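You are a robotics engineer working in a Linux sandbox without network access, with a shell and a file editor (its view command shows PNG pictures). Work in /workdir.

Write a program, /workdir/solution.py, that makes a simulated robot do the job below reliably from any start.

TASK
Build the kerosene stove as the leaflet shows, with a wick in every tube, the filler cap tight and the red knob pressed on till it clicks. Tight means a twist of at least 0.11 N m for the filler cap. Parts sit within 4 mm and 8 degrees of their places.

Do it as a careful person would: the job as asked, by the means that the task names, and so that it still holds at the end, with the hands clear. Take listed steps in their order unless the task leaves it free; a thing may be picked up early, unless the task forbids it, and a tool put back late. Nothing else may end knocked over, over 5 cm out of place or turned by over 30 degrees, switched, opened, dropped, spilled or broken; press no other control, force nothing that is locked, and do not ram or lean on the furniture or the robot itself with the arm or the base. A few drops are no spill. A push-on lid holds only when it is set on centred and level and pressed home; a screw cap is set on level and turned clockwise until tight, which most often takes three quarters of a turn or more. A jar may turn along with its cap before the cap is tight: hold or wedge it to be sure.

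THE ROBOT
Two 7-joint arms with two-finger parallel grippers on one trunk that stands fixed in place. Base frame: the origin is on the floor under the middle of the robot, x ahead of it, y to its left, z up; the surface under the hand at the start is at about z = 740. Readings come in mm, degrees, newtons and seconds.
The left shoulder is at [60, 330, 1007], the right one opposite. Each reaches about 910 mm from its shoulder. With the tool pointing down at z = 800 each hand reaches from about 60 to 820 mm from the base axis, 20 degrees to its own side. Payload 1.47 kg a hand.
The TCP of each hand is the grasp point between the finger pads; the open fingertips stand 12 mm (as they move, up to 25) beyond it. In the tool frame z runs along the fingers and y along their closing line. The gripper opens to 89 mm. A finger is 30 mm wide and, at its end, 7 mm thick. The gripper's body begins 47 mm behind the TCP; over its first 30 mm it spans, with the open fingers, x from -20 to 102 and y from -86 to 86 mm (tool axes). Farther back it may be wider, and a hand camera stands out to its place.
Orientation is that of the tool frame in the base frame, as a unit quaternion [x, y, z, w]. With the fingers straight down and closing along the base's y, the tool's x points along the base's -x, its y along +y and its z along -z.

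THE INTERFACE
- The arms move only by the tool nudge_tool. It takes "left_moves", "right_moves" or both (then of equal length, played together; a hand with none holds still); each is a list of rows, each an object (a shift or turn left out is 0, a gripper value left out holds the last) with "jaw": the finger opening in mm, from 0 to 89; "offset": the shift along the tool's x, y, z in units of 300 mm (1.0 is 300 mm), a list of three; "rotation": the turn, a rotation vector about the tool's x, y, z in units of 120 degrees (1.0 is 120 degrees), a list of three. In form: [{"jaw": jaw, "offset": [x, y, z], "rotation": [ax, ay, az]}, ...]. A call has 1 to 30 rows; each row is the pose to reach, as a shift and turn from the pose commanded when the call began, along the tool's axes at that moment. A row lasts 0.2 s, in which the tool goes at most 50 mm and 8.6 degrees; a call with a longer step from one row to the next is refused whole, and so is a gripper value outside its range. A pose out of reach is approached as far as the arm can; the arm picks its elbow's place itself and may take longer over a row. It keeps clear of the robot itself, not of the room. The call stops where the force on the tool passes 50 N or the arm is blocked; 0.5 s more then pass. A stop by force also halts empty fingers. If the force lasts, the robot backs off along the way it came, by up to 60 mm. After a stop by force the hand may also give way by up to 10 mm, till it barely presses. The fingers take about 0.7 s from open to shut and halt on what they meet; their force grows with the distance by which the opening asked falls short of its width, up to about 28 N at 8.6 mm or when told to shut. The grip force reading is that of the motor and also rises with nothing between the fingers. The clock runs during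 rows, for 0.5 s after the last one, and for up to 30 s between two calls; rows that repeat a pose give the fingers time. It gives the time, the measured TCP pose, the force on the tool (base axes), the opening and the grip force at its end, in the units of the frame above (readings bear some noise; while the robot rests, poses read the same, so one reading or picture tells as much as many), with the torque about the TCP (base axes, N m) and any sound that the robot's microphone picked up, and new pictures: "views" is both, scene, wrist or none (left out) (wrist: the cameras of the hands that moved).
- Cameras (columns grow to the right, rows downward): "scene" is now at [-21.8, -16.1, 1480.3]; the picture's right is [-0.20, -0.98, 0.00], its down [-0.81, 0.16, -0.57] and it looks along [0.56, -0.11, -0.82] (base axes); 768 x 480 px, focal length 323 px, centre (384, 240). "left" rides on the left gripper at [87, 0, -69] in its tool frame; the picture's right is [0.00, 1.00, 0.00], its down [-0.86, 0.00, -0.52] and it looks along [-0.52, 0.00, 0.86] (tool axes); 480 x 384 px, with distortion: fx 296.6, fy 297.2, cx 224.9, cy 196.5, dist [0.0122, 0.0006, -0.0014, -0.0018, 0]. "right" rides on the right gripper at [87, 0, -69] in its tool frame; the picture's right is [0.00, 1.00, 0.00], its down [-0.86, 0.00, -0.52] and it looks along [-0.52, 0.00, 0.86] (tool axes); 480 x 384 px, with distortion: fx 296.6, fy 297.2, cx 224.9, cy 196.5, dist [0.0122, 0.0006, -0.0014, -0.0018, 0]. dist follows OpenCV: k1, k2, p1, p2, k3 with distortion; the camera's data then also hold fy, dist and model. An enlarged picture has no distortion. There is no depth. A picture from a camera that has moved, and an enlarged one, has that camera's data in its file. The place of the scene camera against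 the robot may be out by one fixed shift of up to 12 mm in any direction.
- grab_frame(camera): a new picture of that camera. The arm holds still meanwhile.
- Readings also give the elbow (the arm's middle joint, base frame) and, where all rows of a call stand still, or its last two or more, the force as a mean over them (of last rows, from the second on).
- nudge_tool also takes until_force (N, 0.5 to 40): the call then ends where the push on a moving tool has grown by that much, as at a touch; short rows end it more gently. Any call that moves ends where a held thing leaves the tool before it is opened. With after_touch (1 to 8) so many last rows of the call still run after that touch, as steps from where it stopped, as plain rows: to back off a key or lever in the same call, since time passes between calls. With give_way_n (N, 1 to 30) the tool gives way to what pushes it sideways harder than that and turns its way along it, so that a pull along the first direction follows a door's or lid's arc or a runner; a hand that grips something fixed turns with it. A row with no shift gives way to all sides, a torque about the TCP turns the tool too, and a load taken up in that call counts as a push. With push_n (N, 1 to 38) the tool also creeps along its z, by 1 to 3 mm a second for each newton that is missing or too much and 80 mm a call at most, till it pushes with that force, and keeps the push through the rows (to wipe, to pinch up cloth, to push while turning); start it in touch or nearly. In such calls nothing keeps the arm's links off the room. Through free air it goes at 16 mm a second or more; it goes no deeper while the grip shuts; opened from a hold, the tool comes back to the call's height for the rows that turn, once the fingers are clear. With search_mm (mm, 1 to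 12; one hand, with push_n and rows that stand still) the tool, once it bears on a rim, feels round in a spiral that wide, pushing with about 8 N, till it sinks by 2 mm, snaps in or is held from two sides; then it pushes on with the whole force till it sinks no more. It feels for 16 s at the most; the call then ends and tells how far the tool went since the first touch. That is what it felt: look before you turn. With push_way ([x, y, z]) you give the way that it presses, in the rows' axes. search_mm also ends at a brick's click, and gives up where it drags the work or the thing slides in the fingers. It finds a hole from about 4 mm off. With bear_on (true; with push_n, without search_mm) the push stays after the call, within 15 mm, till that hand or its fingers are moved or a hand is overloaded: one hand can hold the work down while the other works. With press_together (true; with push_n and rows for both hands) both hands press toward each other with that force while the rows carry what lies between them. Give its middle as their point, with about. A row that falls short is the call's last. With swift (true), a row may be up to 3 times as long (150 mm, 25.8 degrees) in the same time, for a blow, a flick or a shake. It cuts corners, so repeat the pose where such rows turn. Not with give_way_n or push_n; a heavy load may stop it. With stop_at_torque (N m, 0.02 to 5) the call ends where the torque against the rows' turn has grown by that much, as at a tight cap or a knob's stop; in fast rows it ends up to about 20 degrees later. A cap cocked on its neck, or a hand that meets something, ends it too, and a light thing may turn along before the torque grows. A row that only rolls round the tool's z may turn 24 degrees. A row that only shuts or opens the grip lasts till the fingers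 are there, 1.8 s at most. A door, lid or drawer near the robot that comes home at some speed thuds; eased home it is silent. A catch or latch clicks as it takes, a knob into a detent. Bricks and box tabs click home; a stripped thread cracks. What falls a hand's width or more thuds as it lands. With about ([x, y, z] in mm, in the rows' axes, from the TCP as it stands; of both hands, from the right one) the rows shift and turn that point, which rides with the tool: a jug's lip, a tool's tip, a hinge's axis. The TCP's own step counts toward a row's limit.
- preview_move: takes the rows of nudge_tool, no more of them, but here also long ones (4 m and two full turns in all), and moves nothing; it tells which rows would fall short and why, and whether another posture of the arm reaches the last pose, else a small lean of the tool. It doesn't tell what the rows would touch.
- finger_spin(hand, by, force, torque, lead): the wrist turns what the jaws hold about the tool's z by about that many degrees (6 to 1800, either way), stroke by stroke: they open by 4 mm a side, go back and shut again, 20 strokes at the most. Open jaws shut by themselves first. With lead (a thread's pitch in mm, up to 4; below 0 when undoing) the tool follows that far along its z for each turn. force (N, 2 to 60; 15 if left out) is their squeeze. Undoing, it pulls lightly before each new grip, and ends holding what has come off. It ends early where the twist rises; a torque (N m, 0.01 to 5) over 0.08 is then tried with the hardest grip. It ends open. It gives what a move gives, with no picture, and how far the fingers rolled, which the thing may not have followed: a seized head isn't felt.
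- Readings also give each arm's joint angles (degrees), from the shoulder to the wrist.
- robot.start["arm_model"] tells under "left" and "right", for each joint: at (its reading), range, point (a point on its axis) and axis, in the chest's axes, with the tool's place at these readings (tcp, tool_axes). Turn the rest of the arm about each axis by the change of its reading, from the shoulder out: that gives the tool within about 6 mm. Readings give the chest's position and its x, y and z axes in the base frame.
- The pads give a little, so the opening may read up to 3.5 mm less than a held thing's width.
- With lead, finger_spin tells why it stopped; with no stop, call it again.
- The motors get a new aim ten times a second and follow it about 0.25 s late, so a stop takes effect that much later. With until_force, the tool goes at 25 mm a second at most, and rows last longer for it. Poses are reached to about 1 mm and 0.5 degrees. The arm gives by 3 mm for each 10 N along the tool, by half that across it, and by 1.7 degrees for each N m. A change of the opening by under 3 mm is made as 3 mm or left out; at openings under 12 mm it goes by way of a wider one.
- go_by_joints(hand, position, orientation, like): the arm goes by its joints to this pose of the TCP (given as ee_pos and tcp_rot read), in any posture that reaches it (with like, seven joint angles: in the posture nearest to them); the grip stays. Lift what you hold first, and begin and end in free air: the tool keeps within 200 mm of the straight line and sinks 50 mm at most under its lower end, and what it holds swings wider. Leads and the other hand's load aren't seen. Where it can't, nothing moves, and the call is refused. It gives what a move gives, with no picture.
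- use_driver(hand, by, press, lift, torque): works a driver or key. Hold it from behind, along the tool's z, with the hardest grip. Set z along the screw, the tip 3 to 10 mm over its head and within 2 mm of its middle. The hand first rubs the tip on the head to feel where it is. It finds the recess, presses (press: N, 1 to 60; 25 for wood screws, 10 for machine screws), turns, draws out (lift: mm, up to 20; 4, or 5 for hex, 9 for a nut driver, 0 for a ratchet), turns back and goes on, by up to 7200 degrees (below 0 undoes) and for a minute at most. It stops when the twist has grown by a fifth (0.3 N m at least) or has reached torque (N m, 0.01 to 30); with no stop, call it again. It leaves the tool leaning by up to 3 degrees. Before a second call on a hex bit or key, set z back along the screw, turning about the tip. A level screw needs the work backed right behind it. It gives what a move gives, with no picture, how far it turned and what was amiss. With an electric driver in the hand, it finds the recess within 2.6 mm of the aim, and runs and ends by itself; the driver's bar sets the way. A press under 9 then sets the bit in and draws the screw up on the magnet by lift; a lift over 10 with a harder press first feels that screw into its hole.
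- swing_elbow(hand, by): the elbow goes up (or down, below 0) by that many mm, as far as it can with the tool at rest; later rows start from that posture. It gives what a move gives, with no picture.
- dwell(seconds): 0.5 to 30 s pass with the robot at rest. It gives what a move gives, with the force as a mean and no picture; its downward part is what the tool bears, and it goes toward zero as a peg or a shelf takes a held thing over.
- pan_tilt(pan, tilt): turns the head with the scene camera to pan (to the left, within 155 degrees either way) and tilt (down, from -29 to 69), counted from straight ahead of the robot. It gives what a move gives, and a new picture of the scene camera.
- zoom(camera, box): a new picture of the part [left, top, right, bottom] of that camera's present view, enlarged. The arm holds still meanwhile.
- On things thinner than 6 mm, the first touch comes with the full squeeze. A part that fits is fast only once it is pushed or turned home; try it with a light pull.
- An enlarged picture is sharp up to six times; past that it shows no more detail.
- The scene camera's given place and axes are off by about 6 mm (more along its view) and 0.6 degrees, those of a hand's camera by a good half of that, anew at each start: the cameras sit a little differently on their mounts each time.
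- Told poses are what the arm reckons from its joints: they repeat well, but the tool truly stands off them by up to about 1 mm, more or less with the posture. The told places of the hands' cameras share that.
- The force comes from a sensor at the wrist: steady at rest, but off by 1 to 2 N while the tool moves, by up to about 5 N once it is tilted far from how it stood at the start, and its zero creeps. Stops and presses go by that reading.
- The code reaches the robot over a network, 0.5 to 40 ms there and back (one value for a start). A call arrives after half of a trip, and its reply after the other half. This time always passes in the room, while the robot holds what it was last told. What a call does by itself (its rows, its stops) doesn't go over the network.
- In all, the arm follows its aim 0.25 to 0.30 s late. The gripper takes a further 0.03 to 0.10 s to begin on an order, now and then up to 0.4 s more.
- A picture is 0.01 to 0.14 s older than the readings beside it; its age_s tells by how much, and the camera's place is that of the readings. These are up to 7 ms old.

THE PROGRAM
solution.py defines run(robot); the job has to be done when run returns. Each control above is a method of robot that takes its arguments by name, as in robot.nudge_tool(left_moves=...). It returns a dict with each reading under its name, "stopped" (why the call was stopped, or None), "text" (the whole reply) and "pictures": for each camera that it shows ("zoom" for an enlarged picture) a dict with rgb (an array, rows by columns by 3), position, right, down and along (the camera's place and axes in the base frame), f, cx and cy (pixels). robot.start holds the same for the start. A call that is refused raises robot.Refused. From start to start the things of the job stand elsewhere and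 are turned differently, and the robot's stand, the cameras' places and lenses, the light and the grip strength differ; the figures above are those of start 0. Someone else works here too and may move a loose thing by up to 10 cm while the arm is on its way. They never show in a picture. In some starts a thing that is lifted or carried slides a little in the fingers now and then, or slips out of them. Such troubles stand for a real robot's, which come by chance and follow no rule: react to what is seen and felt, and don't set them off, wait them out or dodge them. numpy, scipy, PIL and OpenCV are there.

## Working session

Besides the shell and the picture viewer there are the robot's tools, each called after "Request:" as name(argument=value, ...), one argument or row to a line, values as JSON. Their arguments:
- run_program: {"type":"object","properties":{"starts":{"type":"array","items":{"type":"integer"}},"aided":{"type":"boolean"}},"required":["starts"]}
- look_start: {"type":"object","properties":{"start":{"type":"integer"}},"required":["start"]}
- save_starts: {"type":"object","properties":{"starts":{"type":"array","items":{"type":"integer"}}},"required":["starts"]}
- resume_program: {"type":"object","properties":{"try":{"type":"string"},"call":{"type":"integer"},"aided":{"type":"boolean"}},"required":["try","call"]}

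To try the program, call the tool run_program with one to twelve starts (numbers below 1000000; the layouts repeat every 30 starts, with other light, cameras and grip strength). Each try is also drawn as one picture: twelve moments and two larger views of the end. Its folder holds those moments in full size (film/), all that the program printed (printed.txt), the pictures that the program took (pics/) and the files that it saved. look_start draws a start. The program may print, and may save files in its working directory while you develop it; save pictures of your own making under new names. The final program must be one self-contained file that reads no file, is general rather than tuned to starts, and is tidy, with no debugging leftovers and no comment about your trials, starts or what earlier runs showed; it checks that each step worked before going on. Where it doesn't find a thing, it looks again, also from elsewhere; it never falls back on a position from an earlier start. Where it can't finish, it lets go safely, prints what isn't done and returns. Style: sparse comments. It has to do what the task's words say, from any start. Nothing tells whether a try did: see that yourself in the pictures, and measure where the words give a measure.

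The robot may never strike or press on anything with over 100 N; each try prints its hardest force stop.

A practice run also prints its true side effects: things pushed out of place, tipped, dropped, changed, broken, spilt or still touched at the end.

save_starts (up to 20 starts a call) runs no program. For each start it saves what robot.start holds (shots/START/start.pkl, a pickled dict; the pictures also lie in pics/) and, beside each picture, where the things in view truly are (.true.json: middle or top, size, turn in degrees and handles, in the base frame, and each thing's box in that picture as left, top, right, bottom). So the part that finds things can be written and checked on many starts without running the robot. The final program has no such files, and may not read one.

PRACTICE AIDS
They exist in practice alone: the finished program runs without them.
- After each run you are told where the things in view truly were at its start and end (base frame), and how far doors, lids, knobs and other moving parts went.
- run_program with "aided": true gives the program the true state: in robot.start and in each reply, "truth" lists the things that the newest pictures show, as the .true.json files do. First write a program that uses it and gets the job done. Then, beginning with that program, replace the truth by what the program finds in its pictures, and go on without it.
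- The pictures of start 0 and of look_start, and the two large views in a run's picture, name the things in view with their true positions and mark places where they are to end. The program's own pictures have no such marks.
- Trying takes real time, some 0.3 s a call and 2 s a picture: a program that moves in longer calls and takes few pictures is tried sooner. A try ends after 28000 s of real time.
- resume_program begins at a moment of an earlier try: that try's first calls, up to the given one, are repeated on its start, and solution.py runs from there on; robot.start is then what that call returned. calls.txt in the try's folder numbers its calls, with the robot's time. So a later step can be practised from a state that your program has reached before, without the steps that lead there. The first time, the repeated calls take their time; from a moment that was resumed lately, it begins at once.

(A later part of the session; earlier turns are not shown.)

```bash
cd /workdir && cat src/40_arm.py
```

```text
# ---------------------------------------------------------------- arms

class Arm:
    WRIST_BACK, WRIST_ASIDE, UPPER, FORE = 247.0, 76.0, 297.7, 351.2
    NEAR, FAR = 160.0, 636.0
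    HOME_JOINTS = [-9, -36, 0, 118, 0, 97, 81]

    def __init__(self, robot, name):
        self.robot, self.name = robot, name
        self.side = 1 if name == 'left' else -1
        self.shoulder = np.array([60.0, 330.0 * self.side, 1007.0])
        self.reply = robot.start
        self.aim = self.pose
        self.home = shift(330, 370 * self.side, 1150) @ tool_down(-90 * self.side)
        self.load = self.grip = self.hold = None

    def read(self, key):
        return np.array(self.reply[f'{self.name}_{key}'], float)

    @property
    def pose(self):
        pose = shift(*self.read('ee_pos'))
        pose[:3, :3] = Rotation.from_quat(self.read('tcp_rot')).as_matrix()
        return pose

    @property
    def width(self):
        return float(self.read('width'))

    @property
    def empty(self):
        return self.width < 1.5

    def bearing(self, point):
        return np.degrees(np.arctan2(point[1] - self.shoulder[1], point[0] - self.shoulder[0]))

    def winding(self, pose):
        """Roll of the wrist, 0 to 360; the last joint's stops lie at both ends."""
        return (heading(pose) - self.bearing(pose[:3, 3])) % 360

    def wrist(self, pose):
        flange = carry(pose, [0, 0, -self.WRIST_BACK]) - self.shoulder
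        aside = flange - pose[:3, 2] * (flange @ pose[:3, 2])
        return flange - self.WRIST_ASIDE * aside / norm(aside)

    def links(self):
        """Points along the upper arm and the forearm."""
        elbow, wrist = self.read('elbow'), self.shoulder + self.wrist(self.pose)
        return np.vstack([np.linspace(self.shoulder, elbow, 6), np.linspace(elbow, wrist, 7)])

    def bend(self, pose):
        """Angle by which the tool points below the forearm's axis; near 0 the wrist may flip over."""
        wrist = self.wrist(pose)
        span = norm(wrist)
        at_wrist = np.arccos(min(1, (span ** 2 + self.FORE ** 2 - self.UPPER ** 2) / (2 * span * self.FORE)))
        pitch = np.arcsin(wrist[2] / span) - at_wrist - np.radians(12.7)
        return np.degrees(np.arcsin(pose[:3, 2] @ np.r_[wrist[:2] / norm(wrist[:2]) * np.sin(pitch), -np.cos(pitch)]))

    def slack(self, pose):
        """How far inside the arm's reach a pose lies."""
        span = norm(self.wrist(pose))
        if not self.NEAR < span < self.FAR:
            return min(self.FAR - span, span - self.NEAR)
        return min(self.FAR - span, span - self.NEAR, 3 * (160 - abs(self.winding(pose) - 180)), 3 * self.bend(pose))

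    def within_reach(self, pose):
        for _ in range(4):
            wrist = self.wrist(pose)
            excess = norm(wrist) - np.clip(norm(wrist), self.NEAR, self.FAR)
            if not excess:
                break
            pose = shift(*polar(-excess, self.bearing(pose[:3, 3]))) @ pose
        return pose

    def between(self, a, b, fractions):
        """Poses on the way from a to b that keep within reach, and the wrist bent and off its stops."""
        lean_a, lean_b = (turn(z=-heading(p)) @ shift(*-p[:3, 3]) @ p for p in (a, b))
        swing = turn_of(inverse(lean_a) @ lean_b)
        wind_a, wind_b = self.winding(a), self.winding(b)
        least_bend, poses = min(25, self.bend(a), self.bend(b)), []
        for s in fractions:
            point = a[:3, 3] + s * (b[:3, 3] - a[:3, 3])
            yaw = self.bearing(point) + wind_a + s * (wind_b - wind_a)
            pose = shift(*point) @ turn(z=yaw) @ lean_a @ turn(*s * swing)
            if 0.001 < s < 0.999:
                lack = max(0, least_bend - self.bend(pose))
                pose = shift(*point) @ turn(*polar(lack, self.bearing(point) + 90)) @ shift(*-point) @ pose
                pose = self.within_reach(pose)
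            poses.append(pose)
        return poses

    def glide(self, a, b, speed=45.0, ramp=2):
        """Rows of an eased move."""
        marks = np.linspace(0, 1, 25)
        probe = self.between(a, b, marks)
        cost = np.cumsum([0] + [row_count(p, q, speed) for p, q in zip(probe, probe[1:])])
        count = int(np.ceil(cost[-1])) + ramp
        middle = np.arange(count) + 0.5
        steps = np.minimum(1, np.minimum(middle, count - middle) / max(ramp, 0.5))
        poses = [a]
        for pose in self.between(a, b, np.interp(np.cumsum(steps) / steps.sum() * cost[-1], cost, marks)):
            last, parts = poses[-1], int(row_count(poses[-1], pose, 45) / 1.08) + 1
            step = inverse(last) @ pose
            poses += [last @ motion(np.r_[step[:3, 3], turn_of(step)] * (i + 1) / parts) for i in range(parts)]
        return poses[1:]

    def rows(self, poses, jaw=None):
        rows, swing = [], np.zeros(3)
        for pose in poses:
            step = inverse(self.aim) @ pose
            short = turn_of(step)
            swing = min(short, short * (1 - 360 / max(norm(short), 1e-6)), key=lambda way: norm(way - swing))
            rows.append({'offset': (step[:3, 3] / 300).tolist(), 'rotation': (swing / 120).tolist()})
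        return rows if jaw is None else [{**row, 'jaw': float(jaw)} for row in rows]

    def play(self, poses, jaw=None, **options):
        """Runs through the poses; gives the reason for a stop, or None."""
        while poses:
            count = 1
            while count < min(30, len(poses)) and norm(turn_of(inverse(self.aim) @ poses[count])) < 170:
                count += 1
            part, poses = poses[:count], poses[count:]
            self.reply = self.robot.nudge_tool(**{f'{self.name}_moves': self.rows(part, jaw)}, **options)
            self.aim = part[-1]
            self.say(f'play{count}')  #DEV
            stop = self.reply['stopped'] or ('out of reach' if 'out of reach' in self.reply['text'] else None)
            if stop or 'push_n' in options:
                self.aim = self.pose
            if self.load and self.empty:
                part, self.load = self.load, None
                part.pose = self.pose @ self.hold
                raise Trouble(f'the {part.kind.name} slipped out of the fingers')
            if stop:
                return stop
        return None

    def settle(self):
        """Corrects the commanded pose where a stop has left it unknown."""
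        goal = self.aim
        for _ in range(3):
            miss = inverse(goal) @ self.pose
            if norm(miss[:3, 3]) < 1.5 and norm(turn_of(miss)) < 0.8:
                return
            log('   settle', miss[:3, 3], turn_of(miss))  #DEV
            self.aim = self.pose
            if self.feel(goal):
                break
        if norm(self.pose[:3, 3] - goal[:3, 3]) > 3:
            self.aim = self.pose
            raise Trouble(f'the {self.name} hand did not reach its place')

    def move(self, *goals, jaw=None, speed=45.0, rest=2):
        poses = []
        for a, b in zip((self.aim,) + goals, goals):
            poses += self.glide(a, b, speed)
        stop = self.play(poses + [goals[-1]] * rest, jaw)
        if stop:
            raise Trouble(stop)
        self.settle()

    def feel(self, goal, speed=4.0, force=4.0):
        """A slow move that ends at a touch; tells whether it did."""
        self.play(self.glide(self.aim, goal, speed, 1) + [goal], until_force=force)
        return bool(self.reply['stopped'])

    def grope(self):
        """Feels round for the way down; ends pressing lightly."""
        self.play([self.aim] * 3, push_n=8, search_mm=4, push_way=(-self.aim[2, :3]).tolist())

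    def jaws(self, opening):
        self.play([self.aim] * 3, opening)
        return self.width

    def can_follow(self, *goals):
        marks = np.linspace(0, 1, 30 // len(goals) + 1)[1:]
        poses = [pose for a, b in zip((self.aim,) + goals, goals) for pose in self.between(a, b, marks)]
        text = self.robot.preview_move(**{f'{self.name}_moves': self.rows(poses)})['text']
        log('   preview', text[:300])  #DEV
        return 'every row is in reach' in text

    @property
    def twisted(self):
        joints = self.read('joint angles')
        return abs(joints[2]) > 55 or abs(joints[4]) > 110 or joints[5] < 0

    def untwist(self):
        """Goes home by the joints, into a posture with the elbow up."""
        self.reply = self.robot.go_by_joints(
            hand=self.name, position=self.home[:3, 3].tolist(), like=self.HOME_JOINTS,
            orientation=Rotation.from_matrix(self.home[:3, :3]).as_quat().tolist())
        self.aim = self.pose
        self.say('untwist')  #DEV

    def raise_elbow(self):
        wrist = self.wrist(self.aim)
        span = norm(wrist)
        along = (span ** 2 + self.UPPER ** 2 - self.FORE ** 2) / (2 * span)
        across = np.sqrt(max(self.UPPER ** 2 - along ** 2, 0))
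        top = self.shoulder[2] + (along * wrist[2] + across * norm(wrist[:2])) / span
        sag = top - self.read('elbow')[2]
        if sag > 20:
            with contextlib.suppress(self.robot.Refused):
                self.reply = self.robot.swing_elbow(hand=self.name, by=float(sag))
            self.say(f'elbow {sag:.0f}')  #DEV

    def say(self, tag):  #DEV
        L, h = self.reply, self.name  #DEV
        extra = [l for l in L['text'].split('\n') if not l.startswith(('time', 'left_', 'right_', 'chest', 'head', 'left joints', 'right joints'))]  #DEV
        log('   ', tag, 't', L['time'], h[0], L[h + '_ee_pos'], 'y%.0f l%.0f' % (heading(self.pose), 180 - lean(self.pose)), 'F', L[h + '_ft_force'], 'Tz', L[h + '_ft_torque'][2], 'w', L[h + '_width'], 'q', [int(q) for q in L[h + '_joint angles']], 'b%.0f' % self.bend(self.pose), extra or '')  #DEV
```

```bash
cd /workdir && cat src/50_bench.py
```

```text
# ---------------------------------------------------------------- the workplace

MIDDLE = np.array([520.0, 0.0, TABLE])


class Obstacles:
    def __init__(self, things, boards):
        self.points = np.vstack([np.zeros((0, 3))] + [thing.cloud for thing in things])
        self.boards = boards

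    def gap(self, arm, pose, width):
        """Room around the hand and the forearm, up to 25. The ground is known well and counts as farther."""
        middle, half = hand_boxes(round(width))
        ground = (carry(pose, middle)[:, 2] - half @ np.abs(pose[2, :3])).min() - TABLE
        if ground < BOARD - TABLE + 8:
            ground = min(ground, hand_distance(pose, width, self.boards))
        points = self.points[np.abs(self.points[:, :2] - pose[:2, 3]).max(1) < 550]
        gap = min(3 * (ground - 1), hand_distance(pose, width, points))
        wrist = arm.wrist(pose)
        forearm = arm.shoulder + np.outer([1, 0.87, 0.74], wrist)
        points = points[points[:, 2] > forearm[:, 2].min() - LINK_RADIUS - 25]
        return min(gap, norm(points[:, None] - forearm).min(initial=100) - LINK_RADIUS)

    def carrying_gap(self, arm, pose, width):
        gap = self.gap(arm, pose, width)
        if arm.load:
            kind, held = arm.load.kind, pose @ arm.hold
            local = carry(inverse(held), self.points)
            near = (norm(local[:, :2]) < kind.radius + 25) & (np.abs(local[:, 2] - kind.height / 2) < kind.height / 2 + 25)
            gap = min(gap, kind.shape.distance(local[near]).min(initial=25), kind.shape.lowest(held) - BOARD)
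        return gap


class Bench:
    """The table as the cameras have shown it, and the ways over it."""

    def __init__(self, robot):
        self.robot = robot
        self.arms = [Arm(robot, 'left'), Arm(robot, 'right')]
        self.cameras = {name: Camera(name, robot.start['pictures'][name], arm)
                        for name, arm in zip(('left', 'right', 'scene'), self.arms + [None])}
        self.tank = None
        self.fixtures, self.loose, self.fitted = [], [], []
        self.boards, self.ground, self.bounds = np.zeros((0, 3)), np.zeros((0, 4)), np.zeros((1, 3))
        self.detours = itertools.cycle([(0, 300, 0), (130, 250, 40), (-60, 400, -35)])

    def parts(self):
        for part in self.fitted:
            part.pose = self.tank.pose @ part.seat
        return [self.tank] * (self.tank is not None) + self.fitted + self.loose

    def things(self, *without):
        """All that stands on the table."""
        return [thing for thing in self.parts() + self.fixtures if thing not in without]

    def obstacles(self, *without):
        return Obstacles(self.things(*without), self.boards)

    def around(self, point, *without):
        """What may hide something at that point."""
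        for arm in self.arms:
            if arm.load:
                arm.load.pose = arm.pose @ arm.hold
        things = self.things() + [arm.load for arm in self.arms if arm.load]
        return [thing for thing in things if thing not in without and norm(thing.pose[:2, 3] - point[:2]) < 260]

    def missing(self, kind):
        known = self.loose + self.fitted + [arm.load for arm in self.arms if arm.load]
        return kind.count - sum(part.kind is kind for part in known)

    def clearings(self, part):
        """Some free and flat spots amid the work, to set a part down on; the handiest first."""
        outside = (self.ground[:, :2] @ self.bounds[:, :2].T + self.bounds[:, 2]).max(1)
        spots = self.ground[(self.ground[:, 3] > part.kind.span + 15) & (outside < 20)]
        room = cKDTree(self.obstacles(part).points[:, :2]).query(spots[:, :2])[0]
        worth = np.minimum(room, 120) + np.minimum(spots[:, 3], 60) - 0.25 * norm(spots[:, :2] - (430, 0))
        chosen = []
        for i in np.argsort(-worth):
            if room[i] > part.kind.span + 20 and all(norm(spots[i, :3] - spot) > 100 for spot in chosen):
                chosen.append(spots[i, :3])
        return chosen[:4]

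    # -- ways

    def travel(self, arm, goal, jaw=None):
        """Up, across and down, as low as leaves room."""
        obstacles, start, width = self.obstacles(), arm.aim, max(arm.width, jaw or 0)
        ends = [(pose[:3, 3], obstacles.carrying_gap(arm, pose, width) - 1) for pose in (start, goal)]

        def clear(a, b):
            steps = int(norm(a[:3, 3] - b[:3, 3]) / 20 + norm(turn_of(inverse(a) @ b)) / 10) + 2
            return all(obstacles.carrying_gap(arm, pose, width)
                       > min([18] + [gap + 0.1 * norm(pose[:2, 3] - end[:2]) for end, gap in ends])
                       for pose in arm.between(a, b, np.linspace(0, 1, steps)))

        def raised(pose, height, back):
            pull = polar(-back, arm.bearing(pose[:3, 3]))
            return arm.within_reach(shift(*pull, height - pose[2, 3]) @ pose)

        for back in (0, 80):
            for height in np.arange(max(start[2, 3], goal[2, 3]), 1250, 20):
                way = [start] + [raised(pose, height, b) for pose, b in
                                 ((start, 0), (start, back), (goal, back), (goal, 0))] + [goal]
                way = [b for a, b in zip([2 * start] + way, way) if not np.allclose(a, b, atol=0.001)]
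                if all(clear(a, b) for a, b in zip(way, way[1:])):
                    log(f'  travel {arm.name} at {height:.0f} back {back} to', goal[:3, 3])  #DEV
                    arm.move(*way[1:] or [goal], jaw=jaw)
                    return arm.raise_elbow()
        raise Trouble(f'there is no free way for the {arm.name} hand')

    def park(self, arm):
        if not np.allclose(arm.aim, arm.home, rtol=0.01, atol=0.05):
            try:
                self.travel(arm, arm.home)
            except Trouble:
                if arm.aim[2, 3] < 1020:
                    raise
                return arm.untwist()
        if np.abs(arm.read('joint angles') - arm.HOME_JOINTS).max() > 30:
            arm.untwist()

    def ready(self, arm):
        """Gives this arm the room and a good posture."""
        self.park(self.arms[arm.side > 0])
        if arm.twisted:
            self.park(arm)

    def hover_to_see(self, arm, point, distance, winding):
        """Brings the hand's camera over a point, with the wrist rolled about so far; tells whether it could."""
        options = []
        for wind, tilt, aside, more in itertools.product(range(25, 340, 10), range(-10, 50, 10), (10, 18, 26, 34), (0, 60)):
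            axes = tool_down(arm.bearing(point) + wind * arm.side, tilt)
            eye = point - (distance + more) * (axes @ turn(y=-aside))[:3, 2]
            pose = shift(*eye - carry(axes, self.cameras[arm.name].mount[:3, 3])) @ axes
            if pose[2, 3] > 1040 and arm.slack(pose) > 10:
                options.append((abs(wind - winding) + 0.7 * abs(tilt) + 0.5 * abs(aside - 26) + 0.2 * more, pose))
        obstacles = self.obstacles()
        for _, pose in sorted(options, key=lambda option: option[0]):
            if obstacles.carrying_gap(arm, pose, arm.width) > 20:
                self.ready(arm)
                with contextlib.suppress(Trouble):
                    self.travel(arm, pose)
                    return True
                break
        return False

    # -- looking

    def look(self, name, point=None, radius=0):
        """A list with one new view of the point, or of all that the camera sees; empty if it is out of sight."""
        camera = self.cameras[name]
        box = [0, 0, *camera.size.tolist()] if point is None else camera.box(point, radius)
        if box is None:
            return []
        picture = self.robot.zoom(camera=name, box=box)['pictures']['zoom']
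        view = View(picture, camera, [(arm.pose, arm.width) for arm in self.arms],
                    np.vstack([arm.links() for arm in self.arms]))
        note_view(view, picture)  #DEV
        return [view]

    def look_over_table(self):
        for arm in self.arms:
            self.park(arm)
        return [view for x in (380, 660) for y in (-340, 0, 340) for view in self.look('scene', [x, y, 780], 190)]

    def look_round(self, point, radius):
        """Close views of a point from all sides."""
        arm, views = self.arms[int(point[1] < 0)], []
        for winding in (70, 180, 290):
            if self.hover_to_see(arm, point, 410, winding):
                views += self.look(arm.name, point, radius)
        self.park(arm)
        return views + self.look('scene', point, radius)

    def fly_over(self, middle):
        """The hands' views of the table and closer ones of its middle, each time from other places."""
        ahead, aside, roll = next(self.detours)
        middle, views, close = middle + 70 * UP, [], []
        for arm in self.arms:
            views += self.look(arm.name)
            board = middle + [ahead, aside * arm.side, -50]
            for point, distance, winding in ((board, 450, 230), (middle, 370, 290), (middle, 370, 180),
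                                             (middle, 370, 70), (board, 450, 80)):
                if self.hover_to_see(arm, point, distance, winding + roll):
                    views += self.look(arm.name)
                    close += self.look(arm.name, point, 125) if point is middle else []
            self.park(arm)
        return views, close

    def stove(self):
        """The tank with those fitted parts that show clear edges, and those parts."""
        shape = TANK
        parts = [part for part in self.fitted if part.kind.name in ('red knob', 'filler cap', 'heat shield')]
        for part in parts:
            shape += part.shape.moved(*part.seat[:3, 3])
        if any(part.kind.name == 'outer sleeve' for part in self.fitted):
            shape += tube(57, 71, 160)
        return shape, parts

    def find_tank(self, views):
        shape, parts = self.stove()
        if self.tank:
            pose = self.tank.pose
            fit = Fit(shape, pose, pose, [3, 3, 0, 0, 0, 1.5], nearest_views(views, self.tank.middle, 2),
                      [part for part in self.fitted if part not in parts])
            if fit.search().refine().quality() > 0.45:
                self.tank.pose = fit.pose
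                return
        guesses = standing_guesses(replace(STOVE, shape=shape), Area(views, (200, -550), (950, 550), 3), [])
        found = detect(1, guesses, views, [])
        if not found:
            raise Trouble('the tank is not to be seen')
        self.tank = Part(STOVE, shift(*found[0].pose[:2, 3], TABLE) @ turn(z=heading(found[0].pose)))

    def calibrate(self, close, scene):
        """Takes the cameras' mounting errors from the tank, which all of them see."""
        pose = self.tank.pose
        singles = [Fit(TANK, pose, pose, [9, 9, 0, 0, 0, 1], [view]).search(8) for view in close]
        singles = [single for single in singles if single.quality() > 0.4]
        if len({single.views[0].camera for single in singles}) < 2 or len(singles) < 4:
            raise Trouble('the hands do not see the tank')
        pose = pose @ motion(np.mean([single.change for single in singles], 0))
        fit = Fit(TANK, pose, pose @ shift(z=80), [6, 6, 0, 0, 0, 1], [single.views[0] for single in singles])
        for view, single in zip(fit.views, singles):
            found, meant = (carry(p, 80 * UP) for p in (single.pose, pose))
            fit.slips[view] = (view.project(found) - view.project(meant)) / view.scale(meant)
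        fit.refine((4, 4, 3, 2, 1.5), True)
        axes, camera = fit.pose @ shift(z=80), self.cameras['scene']
        seen = Fit(TANK, fit.pose, axes, [15, 15, 0, 0, 0, 1], scene).search(8)
        camera.error = inverse(camera.mount) @ fit.pose @ inverse(seen.pose) @ camera.mount @ camera.error
        seen = Fit(TANK, fit.pose, axes, [0] * 6, scene).refine((4, 3, 2, 1.5, 1.5), True)
        log('calibrated', fit.pose[:3, 3], heading(fit.pose), fit.quality(), seen.quality(), [c.error[:3, 3] for c in self.cameras.values()])  #DEV
        if min(fit.quality(), seen.quality()) < 0.45:
            raise Trouble('the cameras do not agree on the tank')
        self.tank.pose = fit.pose

    def get_bearings(self):
        """The first look at the table."""
        self.tank, self.fixtures, self.loose = None, [], []
        for camera in self.cameras.values():
            camera.error = np.eye(4)
        scene, whole = self.look_over_table(), self.look('scene')
        balance(self.cameras['scene'], whole, MIDDLE)
        try:
            self.find_tank(scene)
        except Trouble:
            views = self.fly_over(MIDDLE)[0]
            for arm in self.arms:
                balance(self.cameras[arm.name], views, MIDDLE)
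            self.find_tank(scene + views)
        self.fixtures = find_leaflet(whole + scene, self.tank.pose[:3, 3])
        views, close = self.fly_over(self.tank.pose[:3, 3])
        self.calibrate(close, scene)
        for camera in self.cameras.values():
            balance(camera, scene + views, self.tank.pose[:3, 3])
        self.map_ground(scene + views)
        self.find_parts(scene + views)
        if any(self.missing(kind) for kind in KINDS.values()):
            self.survey(KINDS.values())
        self.bounds = ConvexHull(np.vstack([self.tank.cloud] + [part.middle for part in self.loose])[:, :2]).equations

    def survey(self, needed, spot=None, seated=()):
        """Looks for the parts anew, first near a spot and at some seats, then all over while a needed one is missing."""
        refuted = []
        for round_ in range(3):
            views = self.look_over_table()
            self.find_tank(views)
            if spot is not None and not round_:
                views += self.look_round(spot, 150)
            else:
                wide, close = self.fly_over(self.tank.pose[:3, 3])
                self.map_ground(views + wide)
                views += wide + close
            self.find_parts(views, seated, refuted)
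            if not any(self.missing(kind) for kind in needed):
                return

    def table(self, views):
        x, y = self.tank.pose[:2, 3]
        return Area(views, (x - 330, y - 680), (x + 420, y + 680))

    def map_ground(self, views):
        """Notes where the boards lie, and for the bare places how far the next thing or edge is."""
        area, ground = self.table(views), []
        for paint, z in ((BARE, TABLE), (WOOD, BOARD)):
            mask = cv2.morphologyEx(np.uint8(area.paint(paint, z) > 0.45), cv2.MORPH_OPEN, np.ones((3, 3)))
            margin = area.step * cv2.distanceTransform(np.pad(mask, 1), cv2.DIST_L2, 3)[1:-1, 1:-1]
            ground.append(np.dstack([area.xy, 0 * margin + z, margin])[::5, ::5].reshape(-1, 4))
        spots = area.xy[::2, ::2][cv2.dilate(mask, None)[::2, ::2] > 0]
        self.boards, self.ground = np.c_[spots, np.full(len(spots), BOARD)], np.vstack(ground)

    def still_there(self, part, views):
        others = self.around(part.middle, part)
        fit = Fit(part.shape, part.pose, part.axes, [2, 2, 1.5, 1, 1, 0], nearest_views(views, part.middle, 3, others), others)
        return fit.search(4).refine().quality() > 0.28 or fit.seen < 25

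    def find_parts(self, views, seated=(), refuted=()):
        """Keeps the loose parts that are still there and adds the missing ones. Seated are parts that may be fitted."""
        self.loose = known = [part for part in self.loose if self.still_there(part, views)]
        table, refuted = self.table(views), refuted if isinstance(refuted, list) else []

        def add(kind, guesses):
            fresh = (guess for guess in guesses if not guess[1].clashes(refuted))
            self.loose = self.loose + detect(self.missing(kind), fresh, views, self.parts())

        for kind in KINDS.values():
            if self.missing(kind):
                add(kind, standing_guesses(kind, table, self.parts()))
        for kind in KINDS.values():
            if self.missing(kind):
                add(kind, [(0.5, Part(kind, self.tank.pose @ part.seat)) for part in seated if part.kind is kind])
            if self.missing(kind):
                stove = Area(views, self.tank.pose[:2, 3] - 130, self.tank.pose[:2, 3] + 130)
                guesses = (stray_guesses(kind, table, TABLE + 9 * np.arange(4))
                           + stray_guesses(kind, stove, TABLE + 9 * np.arange(4, 20)))
                add(kind, sorted(guesses, key=lambda guess: -guess[0]))
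        note_bench(self, views)  #DEV
        for part in [part for part in self.loose if part not in known]:
            if part.in_holder:
                self.fixtures = [thing for thing in self.fixtures if norm(thing.pose[:2, 3] - part.pose[:2, 3]) > 15]
                self.fixtures.append(Thing(part.kind.holder, part.pose))
            elif part.stray or part.kind.tumbles:
                views = self.look_round(part.middle, 25 + part.kind.span)
                quality = recognise(part, views, self.things(part))
                note_bench(self, views, 'close')  #DEV
                log(f'   examined q {quality:.2f}')  #DEV
                if quality < 0.33:
                    self.loose.remove(part)
                    refuted.append(part)
            if not part.in_holder: log('  ', part.kind.name, part.middle, 'lean %.1f' % lean(part.pose), 'axis', part.pose[:3, 2])  #DEV

    def refit(self, part, arm):
        """Measures a loose part from close by."""
        kind, middle, before = part.kind, part.middle, part.pose
        views = self.look(arm.name, middle, 25 + kind.span) + self.look('scene', middle, 45 + kind.span)
        others, tipping, spin = self.around(middle, part), max(0.6 * part.tipping, 0.5), 1.5 * bool(kind.period)
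        doubt = [2.5, 2.5, 0.5 if part.in_holder else 2, tipping, tipping, spin]
        fit = Fit(kind.shape, part.pose, part.axes, doubt, views, others).search().refine()
        part.pose = fit.pose
        flat = part.flat()
        if norm(turn_of(inverse(flat) @ part.pose)) < 0.7 * part.tipping and norm(flat[:3, 3] - part.pose[:3, 3]) < 6:
            axes = shift(*carry(flat, kind.height / 2 * UP))
            level = Fit(kind.shape, flat, axes, [1.5, 1.5, 0.2, 0.1, 0.1, 2 if 45 < lean(flat) < 135 else spin], views, others)
            fit = level if level.search(3).refine().quality() > fit.quality() - 0.1 else fit
        note_fit('refit', fit, before)  #DEV
        if fit.quality() < 0.35:
            part.pose = before
            raise Trouble(f'the {kind.name} is not where it was')
        part.pose = fit.pose

    def sight(self, arm, point, radius, *extra):
        """Follows the tank, and gives new views of the point that agree with it."""
        views, (shape, parts), followed = [], self.stove(), False
        for view in self.look(arm.name, point, radius) + self.look('scene', point, radius + 20):
            others = self.around(point, self.tank, *parts) + list(extra)
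            fit = Fit(shape, self.tank.pose, shift(*point), [2, 2, 1.5, 0, 0, 0.6], [view], others)
            sure = fit.search(4).refine().quality() > 0.4 and fit.seen > 60
            note_fit('tank', fit, self.tank.pose)  #DEV
            if sure and view.camera.arm:
                self.tank.pose = shift(z=TABLE - fit.pose[2, 3]) @ fit.pose
            if sure:
                view.told, view.play = self.tank.pose @ inverse(fit.pose) @ view.told, 0.0005
            if sure or view.camera.arm:
                views.append(view)
            followed |= sure
        if not followed:
            raise Trouble('the tank is not where it was')
        return views
```

```bash
cd /workdir && cat src/60_build.py
```

```text
# ---------------------------------------------------------------- planning

ANGLES = np.arange(0, 360, 10)
STEEPEST = 62


def tight_cost(gap, slack, tool):
    """How much a tool pose suffers from little room, little reach and its slant."""
    if gap < 1 or slack < 3:
        return np.inf
    return 0.6 * max(0, 7 - gap) ** 2 + 0.25 * max(0, 45 - slack) + 0.175 * slant(tool)


def parting(grip):
    """The opening that lets go."""
    return max(12.0, grip.width + 7)


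def withdrawn(kind, pose, grip, tool):
    """The tool drawn back from a grasp until the fingers are well clear of the part."""
    axis = pose[:3, 2] * np.sign(-pose[:3, 2] @ tool[:3, 2])
    way = axis if grip.offset or axis[2] > 0.9 else UP
    corners = carry(tool, [[x, 0, fingertip(grip.width)] for x in (-15.5, 15.5)])
    return shift(*way * ((carry(pose, kind.shape.cloud) @ way).max() - (corners @ way).min() + 22)) @ tool


@dataclass
class Plan:
    """Take is the tool in the frame of the part at pose. A stopover is a goal on the table instead of the seat."""
    cost: float
    arm: Arm
    pose: np.ndarray
    grip: Grip
    take: np.ndarray
    opening: float
    put: np.ndarray
    stopover: bool


class Planner:
    """Chooses hands and grasps for one part among the things on the bench."""

    def __init__(self, bench, part):
        self.bench, self.part, self.kind = bench, part, part.kind
        self.obstacles = bench.obstacles(part)
        self.takings = {}

    def taking(self, arm, pose, grip, take):
        """Cost and opening of a grasp."""
        tool, options = pose @ take, [(np.inf, 0)]
        if slant(tool) > STEEPEST or arm.slack(tool) < 3:
            return options[0]
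        above = withdrawn(self.kind, pose, grip, tool)
        slack = min(arm.slack(tool), arm.slack(above))
        for spare, cost in (16, 0), (9, 5):
            opening = max(grip.width + spare, 12)
            cost += tight_cost(self.obstacles.gap(arm, tool, opening), slack, tool)
            if (cost < min(options)[0] and hand_distance(take, opening, self.kind.shape.cloud) > 1
                    and self.obstacles.gap(arm, above, opening) > 3):
                options.append((cost, opening))
        return min(options)

    def putting(self, arm, grip, seat, tool, stopover=False):
        """Cost of a tool pose at the seat, and how far above it the part has to be let go."""
        kind, options = self.kind, [(np.inf, 0)]
        hover = shift(z=45 if stopover else kind.hovers[0]) @ tool
        slack = min(arm.slack(tool), arm.slack(hover) + 10) if slant(tool) < STEEPEST else 0
        if slack < 13:
            return options[0]
        for rise in [0] if stopover else np.linspace(0, kind.guided - 2, 1 + int(kind.guided / 5)):
            gap = self.obstacles.gap(arm, shift(z=rise) @ tool, parting(grip))
            options.append((0.3 * rise + tight_cost(gap, slack, tool), rise))
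            if gap > 7:
                break
        cost, rise = min(options)
        if cost < np.inf and kind.radius < 20 and not stopover:
            eye = (hover @ self.bench.cameras[arm.name].mount)[:3, 3]
            foot = carry(seat, [kind.hovers[0] * UP])
            cost += 12 * any(part.hides(foot, eye)[0] for part in self.bench.fitted)
        return cost, rise

    def grasps(self, pose, goal):
        """Grasps, each at all angles about the axis, that are not too steep at either end; the least steep first."""
        kind, grasps = self.kind, []
        either_end = [np.eye(4), kind.flip] if lean(pose) > 45 else [np.eye(4)]
        poses = [pose @ end for end in either_end[:1 + kind.reversible]]
        for pose, end, grip in itertools.product(poses, either_end[:1 + kind.tumbles], kind.grips):
            if 45 < lean(pose) < 135:
                end = end @ turn(z=np.angle((pose @ end)[2, :2] @ [1, 1j], deg=True))
            for tilt, side in itertools.product(grip.tilts, (1, -1) if grip.offset else (1,)):
                takes = [end @ turn(z=angle) @ grip.pose(tilt, side) for angle in ANGLES]
                slants = [min(slant(place @ take) for take in takes) for place in (pose, goal)]
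                if max(slants) < STEEPEST:
                    grasps.append((grip.cost + 3 * (tilt < 0), 0.175 * sum(slants), pose, grip, takes))
        return sorted(grasps, key=lambda grasp: grasp[0] + grasp[1])

    def plans(self, start, goal, stopover=False, wanted=2):
        """Ways to take the part from one pose to another, the best first."""
        plans = []
        for (base, least, pose, grip, takes), arm in itertools.product(self.grasps(start, goal), self.bench.arms):
            base += 0.02 * max(0, 150 - arm.side * pose[1, 3])
            if sum(plan.cost < base + least for plan in plans) >= wanted:
                continue
            key = arm, grip, (pose @ takes[0]).tobytes()
            if key not in self.takings:
                self.takings[key] = np.transpose([self.taking(arm, pose, grip, take) for take in takes])
            starts, openings = self.takings[key]
            if starts.min() == np.inf:
                continue
            ends = np.array([self.putting(arm, grip, goal, goal @ take, stopover)[0] for take in takes])
            here, there = (np.array([arm.winding(place @ take) for take in takes]) for place in (pose, goal))
            costs = (base + (starts + 0.01 * np.abs(here - arm.winding(arm.aim)))[:, None] + ends
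                     + 0.03 * np.abs(here[:, None] - there))
            if self.kind.period:
                costs[(ANGLES[:, None] - ANGLES) % self.kind.period > 0] = np.inf
            i, j = np.unravel_index(costs.argmin(), costs.shape)
            if costs[i, j] < np.inf:
                plans.append(Plan(costs[i, j], arm, pose, grip, takes[i], openings[i], goal @ takes[j], stopover))
        return sorted(plans, key=lambda plan: plan.cost)

    def stopovers(self, seat):
        """Ways to set the part down so that it can go on to the seat, or at least on a freer spot."""
        kind, pose, moves = self.kind, self.part.pose, []
        rests = [kind.rest()] + [kind.rest(90, angle) for angle in range(0, 360, 45) if kind.may_lie and lean(pose) > 45]
        for spot in self.bench.clearings(self.part):
            plans = []
            for rest in rests + [kind.rest(180)] * (kind.tumbles and lean(pose) > 130):
                there = shift(*spot) @ rest
                for plan in self.plans(pose, there, True, 1)[:1]:
                    onward = self.plans(there, seat, False, 1)
                    if onward:
                        plans.append(replace(plan, cost=plan.cost + onward[0].cost))
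                    elif norm(spot[:2] - pose[:2, 3]) > 60:
                        moves.append(plan)
            yield from sorted(plans, key=lambda plan: plan.cost)
        yield from moves

    def choose(self, seat, shun):
        """The best plan that the arm can follow; after failures the first few come last."""
        plans = self.plans(self.part.pose, seat, False, 2 + shun)[:8]
        for plan in itertools.chain(plans[shun:], plans[:shun], self.stopovers(seat)):
            log(f'plan {self.kind.name} cost {plan.cost:.1f} {plan.arm.name} slant {slant(plan.pose @ plan.take):.0f} {slant(plan.put):.0f} wind {plan.arm.winding(plan.pose @ plan.take):.0f} {plan.arm.winding(plan.put):.0f} open {plan.opening:.0f} level {plan.grip.level} stopover {plan.stopover} cpu {time.process_time():.0f}')  #DEV
            self.bench.ready(plan.arm)
            tool = plan.pose @ plan.take
            hover = shift(z=45 if plan.stopover else self.kind.hovers[0]) @ plan.put
            if plan.arm.can_follow(withdrawn(self.kind, plan.pose, plan.grip, tool), tool, hover, plan.put):
                return plan
        return None


# ---------------------------------------------------------------- assembling

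STEPS = ('red knob', 'filler cap', 'wick', 'inner sleeve', 'flame spreader', 'outer sleeve', 'heat shield', 'leg',
         'pot ring')
CAP_GRIP = Grip(30, -4, 7)
CAP_ON, CAP_TIGHT = 71, 62
LEAD = 4.0
TWIST = 0.18


class Builder:
    def __init__(self, robot):
        self.robot = robot
        self.bench = Bench(robot)
        self.part = None
        self.failures = 0
        self.clicked = self.tight = False

    # -- the order of things

    def build(self):
        for arm in self.bench.arms:
            arm.move(arm.within_reach(shift(z=max(0, 1130 - arm.aim[2, 3])) @ arm.aim))
            arm.untwist()
        self.persist(self.bench.get_bearings)
        for kind in (KINDS[name] for name in STEPS):
            while self.free_seats(kind):
                self.persist(functools.partial(self.mount, kind), kind)
            if kind.name == 'filler cap':
                self.persist(self.tighten, kind)

    def persist(self, step, kind=None):
        """Does a step; after a mishap it gets clear, looks again and has another go."""
        for self.failures in range(7):
            log(f'==== {kind and kind.name} go {self.failures} t {self.robot_time():.0f} cpu {time.process_time():.0f}')  #DEV
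            try:
                if self.failures:
                    self.recover(kind)
                return step()
            except (Trouble, self.robot.Refused) as trouble:
                log('TROUBLE', trouble)  #DEV
                print(f'Trying again: {trouble}.')
        raise Trouble('it failed again and again')

    def get_clear(self, keep_load):
        for arm in self.bench.arms:
            if arm.aim[2, 3] < 1040:
                arm.feel(arm.within_reach(shift(z=55) @ arm.aim), 8, 12)
            if arm.load and not keep_load:
                self.put_aside(arm)
            if not arm.load and arm.width < 20:
                arm.jaws(30)

    def recover(self, kind):
        bench = self.bench
        self.get_clear(keep_load=self.failures % 2)
        if any(arm.load for arm in bench.arms):
            bench.find_tank(bench.look_over_table())
        elif kind:
            if self.part in bench.loose and self.failures > 1:
                bench.loose.remove(self.part)
            seated = [Part(kind, None) for _ in self.free_seats(kind)]
            for part, seat in zip(seated, self.free_seats(kind)):
                part.seat = seat
            bench.survey([kind], self.part.middle if self.part else None, seated)
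            for part, seat in itertools.product(list(bench.loose), self.free_seats(kind)):
                if part.kind is kind and self.sits(part.pose, seat) and (self.clicked or kind.name != 'red knob'):
                    self.note_fitted(part)

    def finish(self):
        """Lets go, clears the hands away and says what is left to do."""
        for step in (lambda: self.get_clear(False), *(functools.partial(self.bench.park, arm) for arm in self.bench.arms)):
            with contextlib.suppress(Trouble, self.robot.Refused):
                step()
        fitted = [part.kind.name for part in self.bench.fitted]
        left = [f'{KINDS[name].count - fitted.count(name)} x {name}' for name in STEPS if fitted.count(name) < KINDS[name].count]
        left += ['tightening the filler cap'] * (not self.tight)
        print('Not done: ' + ', '.join(left) + '.' if left else 'The stove is built.')

    def seats(self, kind):
        """Where the parts of a kind belong, in the tank's frame."""
        def fitted(name):
            return [part.seat for part in self.bench.fitted if part.kind.name == name]

        if kind.name == 'flame spreader':
            return [shift(*carry(fitted('inner sleeve')[0], 85 * UP)[:2], 148)]
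        if kind.name == 'pot ring':
            tips = np.array([carry(seat, 130 * UP)[:2] for seat in fitted('leg')])
            middle = tips.mean(0)
            return [shift(*middle, 180) @ turn(z=np.angle((((tips - middle) @ [1, 1j]) ** 3).sum(), deg=True) / 3)]
        radius, angles, z = {
            'red knob': (RIM_CIRCLE, [0], 65), 'filler cap': (RIM_CIRCLE, [NECK_ANGLE], CAP_ON),
            'wick': (WICK_CIRCLE, TUBE_ANGLES, 71), 'inner sleeve': (0, [0], 71), 'outer sleeve': (0, [0], 63),
            'heat shield': (0, [0], 55), 'leg': (RIM_CIRCLE, SOCKET_ANGLES, 55)}[kind.name]
        return [shift(*polar(radius, angle), z) for angle in angles]

    def free_seats(self, kind):
        """The farthest first."""
        taken = [part.seat for part in self.bench.fitted if part.kind is kind]
        free = [seat for seat in self.seats(kind) if all(norm(seat[:2, 3] - other[:2, 3]) > 10 for other in taken)]
        return sorted(free, key=lambda seat: -(self.bench.tank.pose @ seat)[0, 3])

    def mount(self, kind):
        """Brings one part of a kind to its seat."""
        for seat in self.free_seats(kind)[:1]:
            held = [arm for arm in self.bench.arms if arm.load]
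            arm = held[0] if held else self.fetch(kind, self.bench.tank.pose @ seat)
            seat = self.deliver(arm, seat)
            if kind.name == 'red knob':
                self.press_home(arm)
            part = self.let_go(arm)
            self.check_seated(arm, part, seat)
            self.note_fitted(part)

    def note_fitted(self, part):
        part.seat = inverse(self.bench.tank.pose) @ part.pose
        self.bench.loose = [other for other in self.bench.loose if other is not part]
        self.bench.fitted.append(part)

    # -- picking up and setting aside

    def fetch(self, kind, seat):
        """Picks a part up so that it can go on its seat; gives the arm that holds it."""
        for _ in range(7):
            parts = [part for part in self.bench.loose if part.kind is kind]
            if not parts:
                raise Trouble(f'no {kind.name} is to be seen')
            for self.part in sorted(parts, key=lambda part: (part.in_holder, norm(part.pose[:2, 3] - seat[:2, 3]))):
                planner = Planner(self.bench, self.part)
                plan = planner.choose(seat, self.failures // 2)
                if plan:
                    break
            else:
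                raise Trouble(f'no hand can bring the {kind.name} to its place')
            arm, part = plan.arm, self.part
            part.pose = plan.pose
            self.bench.travel(arm, withdrawn(kind, part.pose, plan.grip, part.pose @ plan.take), plan.opening)
            self.bench.refit(part, arm)
            if planner.taking(arm, part.pose, plan.grip, plan.take)[0] < np.inf:
                self.pick_up(part, plan)
                if not plan.stopover:
                    return arm
                self.set_down(arm, plan.put)
        raise Trouble(f'there is no room to take the {kind.name}')

    def pick_up(self, part, plan):
        arm, grip, kind, tool = plan.arm, plan.grip, part.kind, part.pose @ plan.take
        above = withdrawn(kind, part.pose, grip, tool)
        thin = isinstance(grip, FlankGrip) and kind.radius < 10
        arm.move(above, rest=0)
        if arm.feel(shift(z=-3 * thin) @ tool, 5):
            if norm(arm.pose[:3, 3] - tool[:3, 3]) > 3.5:
                arm.move(above, speed=15)
                raise Trouble(f'the fingers met something on the way to the {kind.name}')
            arm.play([shift(z=0.5) @ arm.aim] * 2)
        if abs(arm.jaws(0) - grip.width) > 2.7:
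            arm.jaws(plan.opening)
            arm.move(above, speed=15)
            raise Trouble(f'the fingers missed the {kind.name}')
        self.bench.loose.remove(part)
        arm.load, arm.grip, arm.hold = part, grip, inverse(arm.aim) @ part.pose
        lift = part.pose[:3, 2] * (kind.holder.cloud[:, 2].max() + 22) if part.in_holder else 45 * UP
        part.in_holder = False
        arm.move(shift(*lift) @ arm.aim, speed=15, rest=0)

    def set_down(self, arm, tool):
        """Sets the held part on the table, with the tool about at that pose."""
        self.bench.travel(arm, shift(z=45) @ tool)
        if not arm.feel(shift(z=5) @ tool, 5) and not arm.feel(shift(z=-25) @ tool, 2):
            raise Trouble(f'the {arm.load.kind.name} finds no ground')
        part = self.let_go(arm)
        part.pose, part.stray = part.flat(), True
        self.bench.loose.append(part)

    def put_aside(self, arm):
        part = arm.load
        part.pose = arm.aim @ arm.hold
        for spot in self.bench.clearings(part):
            tool = shift(*spot - [*part.middle[:2], part.shape.lowest(part.pose)]) @ arm.aim
            if min(arm.slack(tool), self.bench.obstacles().gap(arm, shift(z=5) @ tool, parting(arm.grip))) > 3:
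                return self.set_down(arm, tool)
        raise Trouble(f'there is no place to put the {part.kind.name} aside')

    def let_go(self, arm):
        part, grip = arm.load, arm.grip
        part.pose = arm.pose @ arm.hold
        arm.load = None
        arm.jaws(parting(grip))
        arm.move(withdrawn(part.kind, part.pose, grip, arm.aim), speed=15)
        return part

    # -- fitting

    def measure_load(self, arm, seat):
        """Finds how the part lies in the fingers, in the same pictures as the tank."""
        part, pose = arm.load, arm.pose @ arm.hold
        kind, grip = part.kind, arm.grip
        point = (carry(pose, kind.height * UP) + seat[:3, 3]) / 2
        views = self.bench.sight(arm, point, max(65 + 0.7 * kind.radius, 15 + point[2] - seat[2, 3]))
        axes = shift(*carry(arm.pose, 17 * UP)) @ turn(z=heading(arm.pose))
        doubts = ([[3, 2, 2.5, 2.5, 2, 2 * bool(kind.period)], [8, 3, 7, 4, 7, 5 * bool(kind.period)]] if grip.offset
                  else [[2.5, 2, 2.5, 0.4, 1.5, 0], [6, 2, 7, 1, 9, 0]])
        near, far = (Fit(kind.shape, pose, axes, doubt, views, self.bench.around(point, part)).search(rounds).refine()
                     for doubt, rounds in zip(doubts, (6, 8)))
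        fit = far if far.quality() > near.quality() + 0.04 else near
        log(f'  near {near.quality():.2f} far {far.quality():.2f}')  #DEV
        note_fit('held', fit, pose)  #DEV
        if fit.quality() < 0.3:
            raise Trouble(f'the {kind.name} is not as it was taken')
        arm.hold = inverse(arm.pose) @ fit.pose

    def line_up(self, arm, seat, hover):
        """Brings the held part over its seat, which is given in the tank's frame."""
        for _ in range(4):
            self.measure_load(arm, self.bench.tank.pose @ seat)
            goal = shift(z=hover) @ self.bench.tank.pose @ seat @ inverse(arm.hold)
            miss = inverse(arm.pose @ arm.hold) @ goal @ arm.hold
            arm.move(goal, speed=10)
            if norm(miss[:3, 3]) < 3 and norm(turn_of(miss)) < 4:
                return
        raise Trouble(f'the {arm.load.kind.name} does not line up')

    def best_spin(self, arm, seat):
        """The seat turned so that the hand has most room, and how far above it the part has to be let go."""
        planner, options = Planner(self.bench, arm.load), []
        for spin in range(0, 360, planner.kind.period or 5):
            pose = self.bench.tank.pose @ seat @ turn(z=spin)
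            tool = pose @ inverse(arm.hold)
            cost, rise = planner.putting(arm, arm.grip, pose, tool)
            options.append((cost + 0.03 * abs(arm.winding(tool) - arm.winding(arm.aim)), rise, spin))
        cost, rise, spin = min(options)
        log(f'spin cost {cost:.1f} rise {rise} spin {spin}')  #DEV
        if cost == np.inf:
            raise Trouble(f'the {planner.kind.name} cannot be set down as it is held')
        return seat @ turn(z=spin), rise

    def deliver(self, arm, seat):
        """Sets the held part on its seat; gives that seat as the part is turned."""
        bench, kind = self.bench, arm.load.kind

        def tool(height):
            return shift(z=height) @ bench.tank.pose @ seat @ inverse(arm.hold)

        for _ in range(3):
            hold = arm.hold
            seat, rise = self.best_spin(arm, seat)
            bench.travel(arm, tool(kind.hovers[0]))
            self.line_up(arm, seat, kind.hovers[0])
            slid = inverse(hold) @ arm.hold
            if norm(slid[:3, 3]) < 5 and norm(turn_of(slid)) < 5:
                break
        for attempt in range(3):
            blocked = False
            for hover in kind.hovers[1:]:
                blocked = arm.feel(tool(hover), 5)
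                if not blocked:
                    self.line_up(arm, seat, hover)
            stages = ((kind.entry + 4, 5), (max(kind.entry - 4, rise), 1.2), (rise - 1.0 * (not rise), 3))
            blocked = blocked or any(arm.feel(tool(height), speed) for height, speed in stages)
            if attempt and kind.guided < arm.pose[2, 3] - tool(0)[2, 3] < kind.entry + 4:
                arm.grope()
            log(f'lowered to {arm.pose[2, 3] - tool(0)[2, 3]:.1f} blocked {blocked}')  #DEV
            if arm.pose[2, 3] - tool(0)[2, 3] < kind.guided:
                return seat
            arm.move(shift(z=tool(kind.hovers[0])[2, 3] - arm.aim[2, 3]) @ arm.aim, speed=10)
            self.line_up(arm, seat, kind.hovers[0])
        raise Trouble(f'the {kind.name} does not go onto its seat')

    def sits(self, pose, seat):
        miss = inverse(self.bench.tank.pose @ seat) @ pose
        return norm(miss[:2, 3]) < 4 and abs(miss[2, 3]) < 5 and lean(miss) < 6

    def check_seated(self, arm, part, seat):
        """Looks whether a part sits as it should."""
        kind = part.kind
        part.pose = self.bench.tank.pose @ seat
        views = self.bench.sight(arm, part.middle, 65 + 0.7 * kind.radius, part)
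        pose = self.bench.tank.pose @ seat
        doubt = [1.2, 1.2, 5, 1.5, 1.5, 1.5 * bool(kind.period)]
        fit = Fit(kind.shape, pose, pose, doubt, views, self.bench.around(part.middle, part)).search().refine()
        note_fit('seated', fit, pose)  #DEV
        if fit.quality() < 0.3 or not self.sits(fit.pose, seat):
            raise Trouble(f'the {kind.name} does not sit in its place')
        part.pose = fit.pose

    def press_home(self, arm):
        start, zero = arm.aim, min(arm.read('ft_force')[2], 4)
        for depth in np.arange(2, 15, 2.0):
            arm.play([shift(z=-depth) @ start] * 2)
            self.clicked = any(sound in arm.reply['text'] for sound in ('snap', 'click'))
            if self.clicked or arm.read('ft_force')[2] - zero > 32:
                break
        arm.play([shift(z=0.5) @ arm.pose] * 2)
        if not self.clicked:
            raise Trouble('the red knob does not click')

    # -- the filler cap

    def screw_stroke(self, neck):
        """The arm, the first tool pose and the length of the best stroke at the cap."""
        obstacles, best = self.bench.obstacles(self.part), (0, None, None, 0)
        for tilt, arm in itertools.product(CAP_GRIP.tilts, self.bench.arms):
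            tools = [neck @ turn(z=-angle) @ CAP_GRIP.pose(tilt) for angle in ANGLES]
            free = [min(arm.slack(tool), arm.slack(shift(z=45) @ tool)) > 8
                    and obstacles.gap(arm, shift(z=-3) @ tool, CAP_GRIP.width + 10) > 2.5 for tool in tools] * 2
            for i, tool in enumerate(tools):
                steps = min((free[i:] + [False]).index(False) - 1, 15)
                worth = (10 * steps * (1 - abs(tilt) / 120) - 0.05 * norm(arm.aim[:3, 3] - neck[:3, 3])
                         - 0.02 * abs(arm.winding(tool) - 180 - 5 * steps) + 100)
                if steps > 1 and worth > best[0]:
                    best = worth, arm, tool, 10 * steps
        if not best[1]:
            raise Trouble('no hand can turn the filler cap')
        return best[1:]

    def stroke(self, arm, start, length, axis):
        """Turns the cap clockwise by that much at most; tells whether it bears the twist."""
        def at(angle, sink):
            return shift(*axis[:2], -sink) @ turn(z=-angle) @ shift(*-axis[:2]) @ start

        def twist():
            return (arm.read('ft_torque') + np.cross((arm.pose[:3, 3] - axis) / 1000, arm.read('ft_force')))[2]

        zero, angle = twist(), 0
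        if abs(arm.jaws(0) - CAP_GRIP.width) > 2.7:
            raise Trouble('the fingers missed the filler cap')
        while angle < length - 2:
            angles = np.linspace(angle, length, int((length - angle) / 7.5) + 2)[1:]
            stop = arm.play([at(a, 1.2 + LEAD * a / 360) for a in angles], stop_at_torque=0.09)
            if not stop:
                break
            angle = max(angle, (heading(start) - heading(arm.pose) + 20) % 360 - 20)
            sink = start[2, 3] - arm.pose[2, 3]
            for _ in range(8):
                angle += 1.5
                arm.play([at(angle, sink)] * 3)
                log(f'   twist {twist() - zero:.3f}')  #DEV
                if twist() - zero > TWIST:
                    return True
        return False

    def tighten(self):
        bench, seat = self.bench, self.seats(KINDS['filler cap'])[0]
        self.part = cap = next(part for part in bench.fitted if part.kind.name == 'filler cap')
        arm, start, length = self.screw_stroke(bench.tank.pose @ seat)
        log('stroke', arm.name, slant(start), arm.winding(start), length)  #DEV
        bench.ready(arm)
        bench.travel(arm, shift(z=45) @ start, 40)
        start = inverse(bench.tank.pose) @ start
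        bench.sight(arm, cap.middle, 80)
        start, axis = bench.tank.pose @ start, (bench.tank.pose @ seat)[:3, 3]
        arm.move(shift(z=45) @ start)
        if arm.feel(start, 5):
            raise Trouble('the fingers met something on the way to the filler cap')
        for _ in range(int(1500 / length) + 1):
            try:
                self.tight = self.stroke(arm, start, length, axis)
            finally:
                arm.jaws(40)
            if self.tight:
                break
            arm.move(start)
        else:
            raise Trouble('the filler cap does not get tight')
        arm.move(shift(z=45) @ arm.aim, speed=15)
        cap.seat = seat = shift(z=CAP_TIGHT - CAP_ON) @ seat
        self.check_seated(arm, cap, seat)

    def robot_time(self):  #DEV
        return max(a.reply['time'] for a in self.bench.arms)  #DEV


def run(robot):
    builder = Builder(robot)
    try:
        builder.build()
    except (Trouble, robot.Refused) as trouble:
        print(f'Stopping: {trouble}.')
    builder.finish()
```

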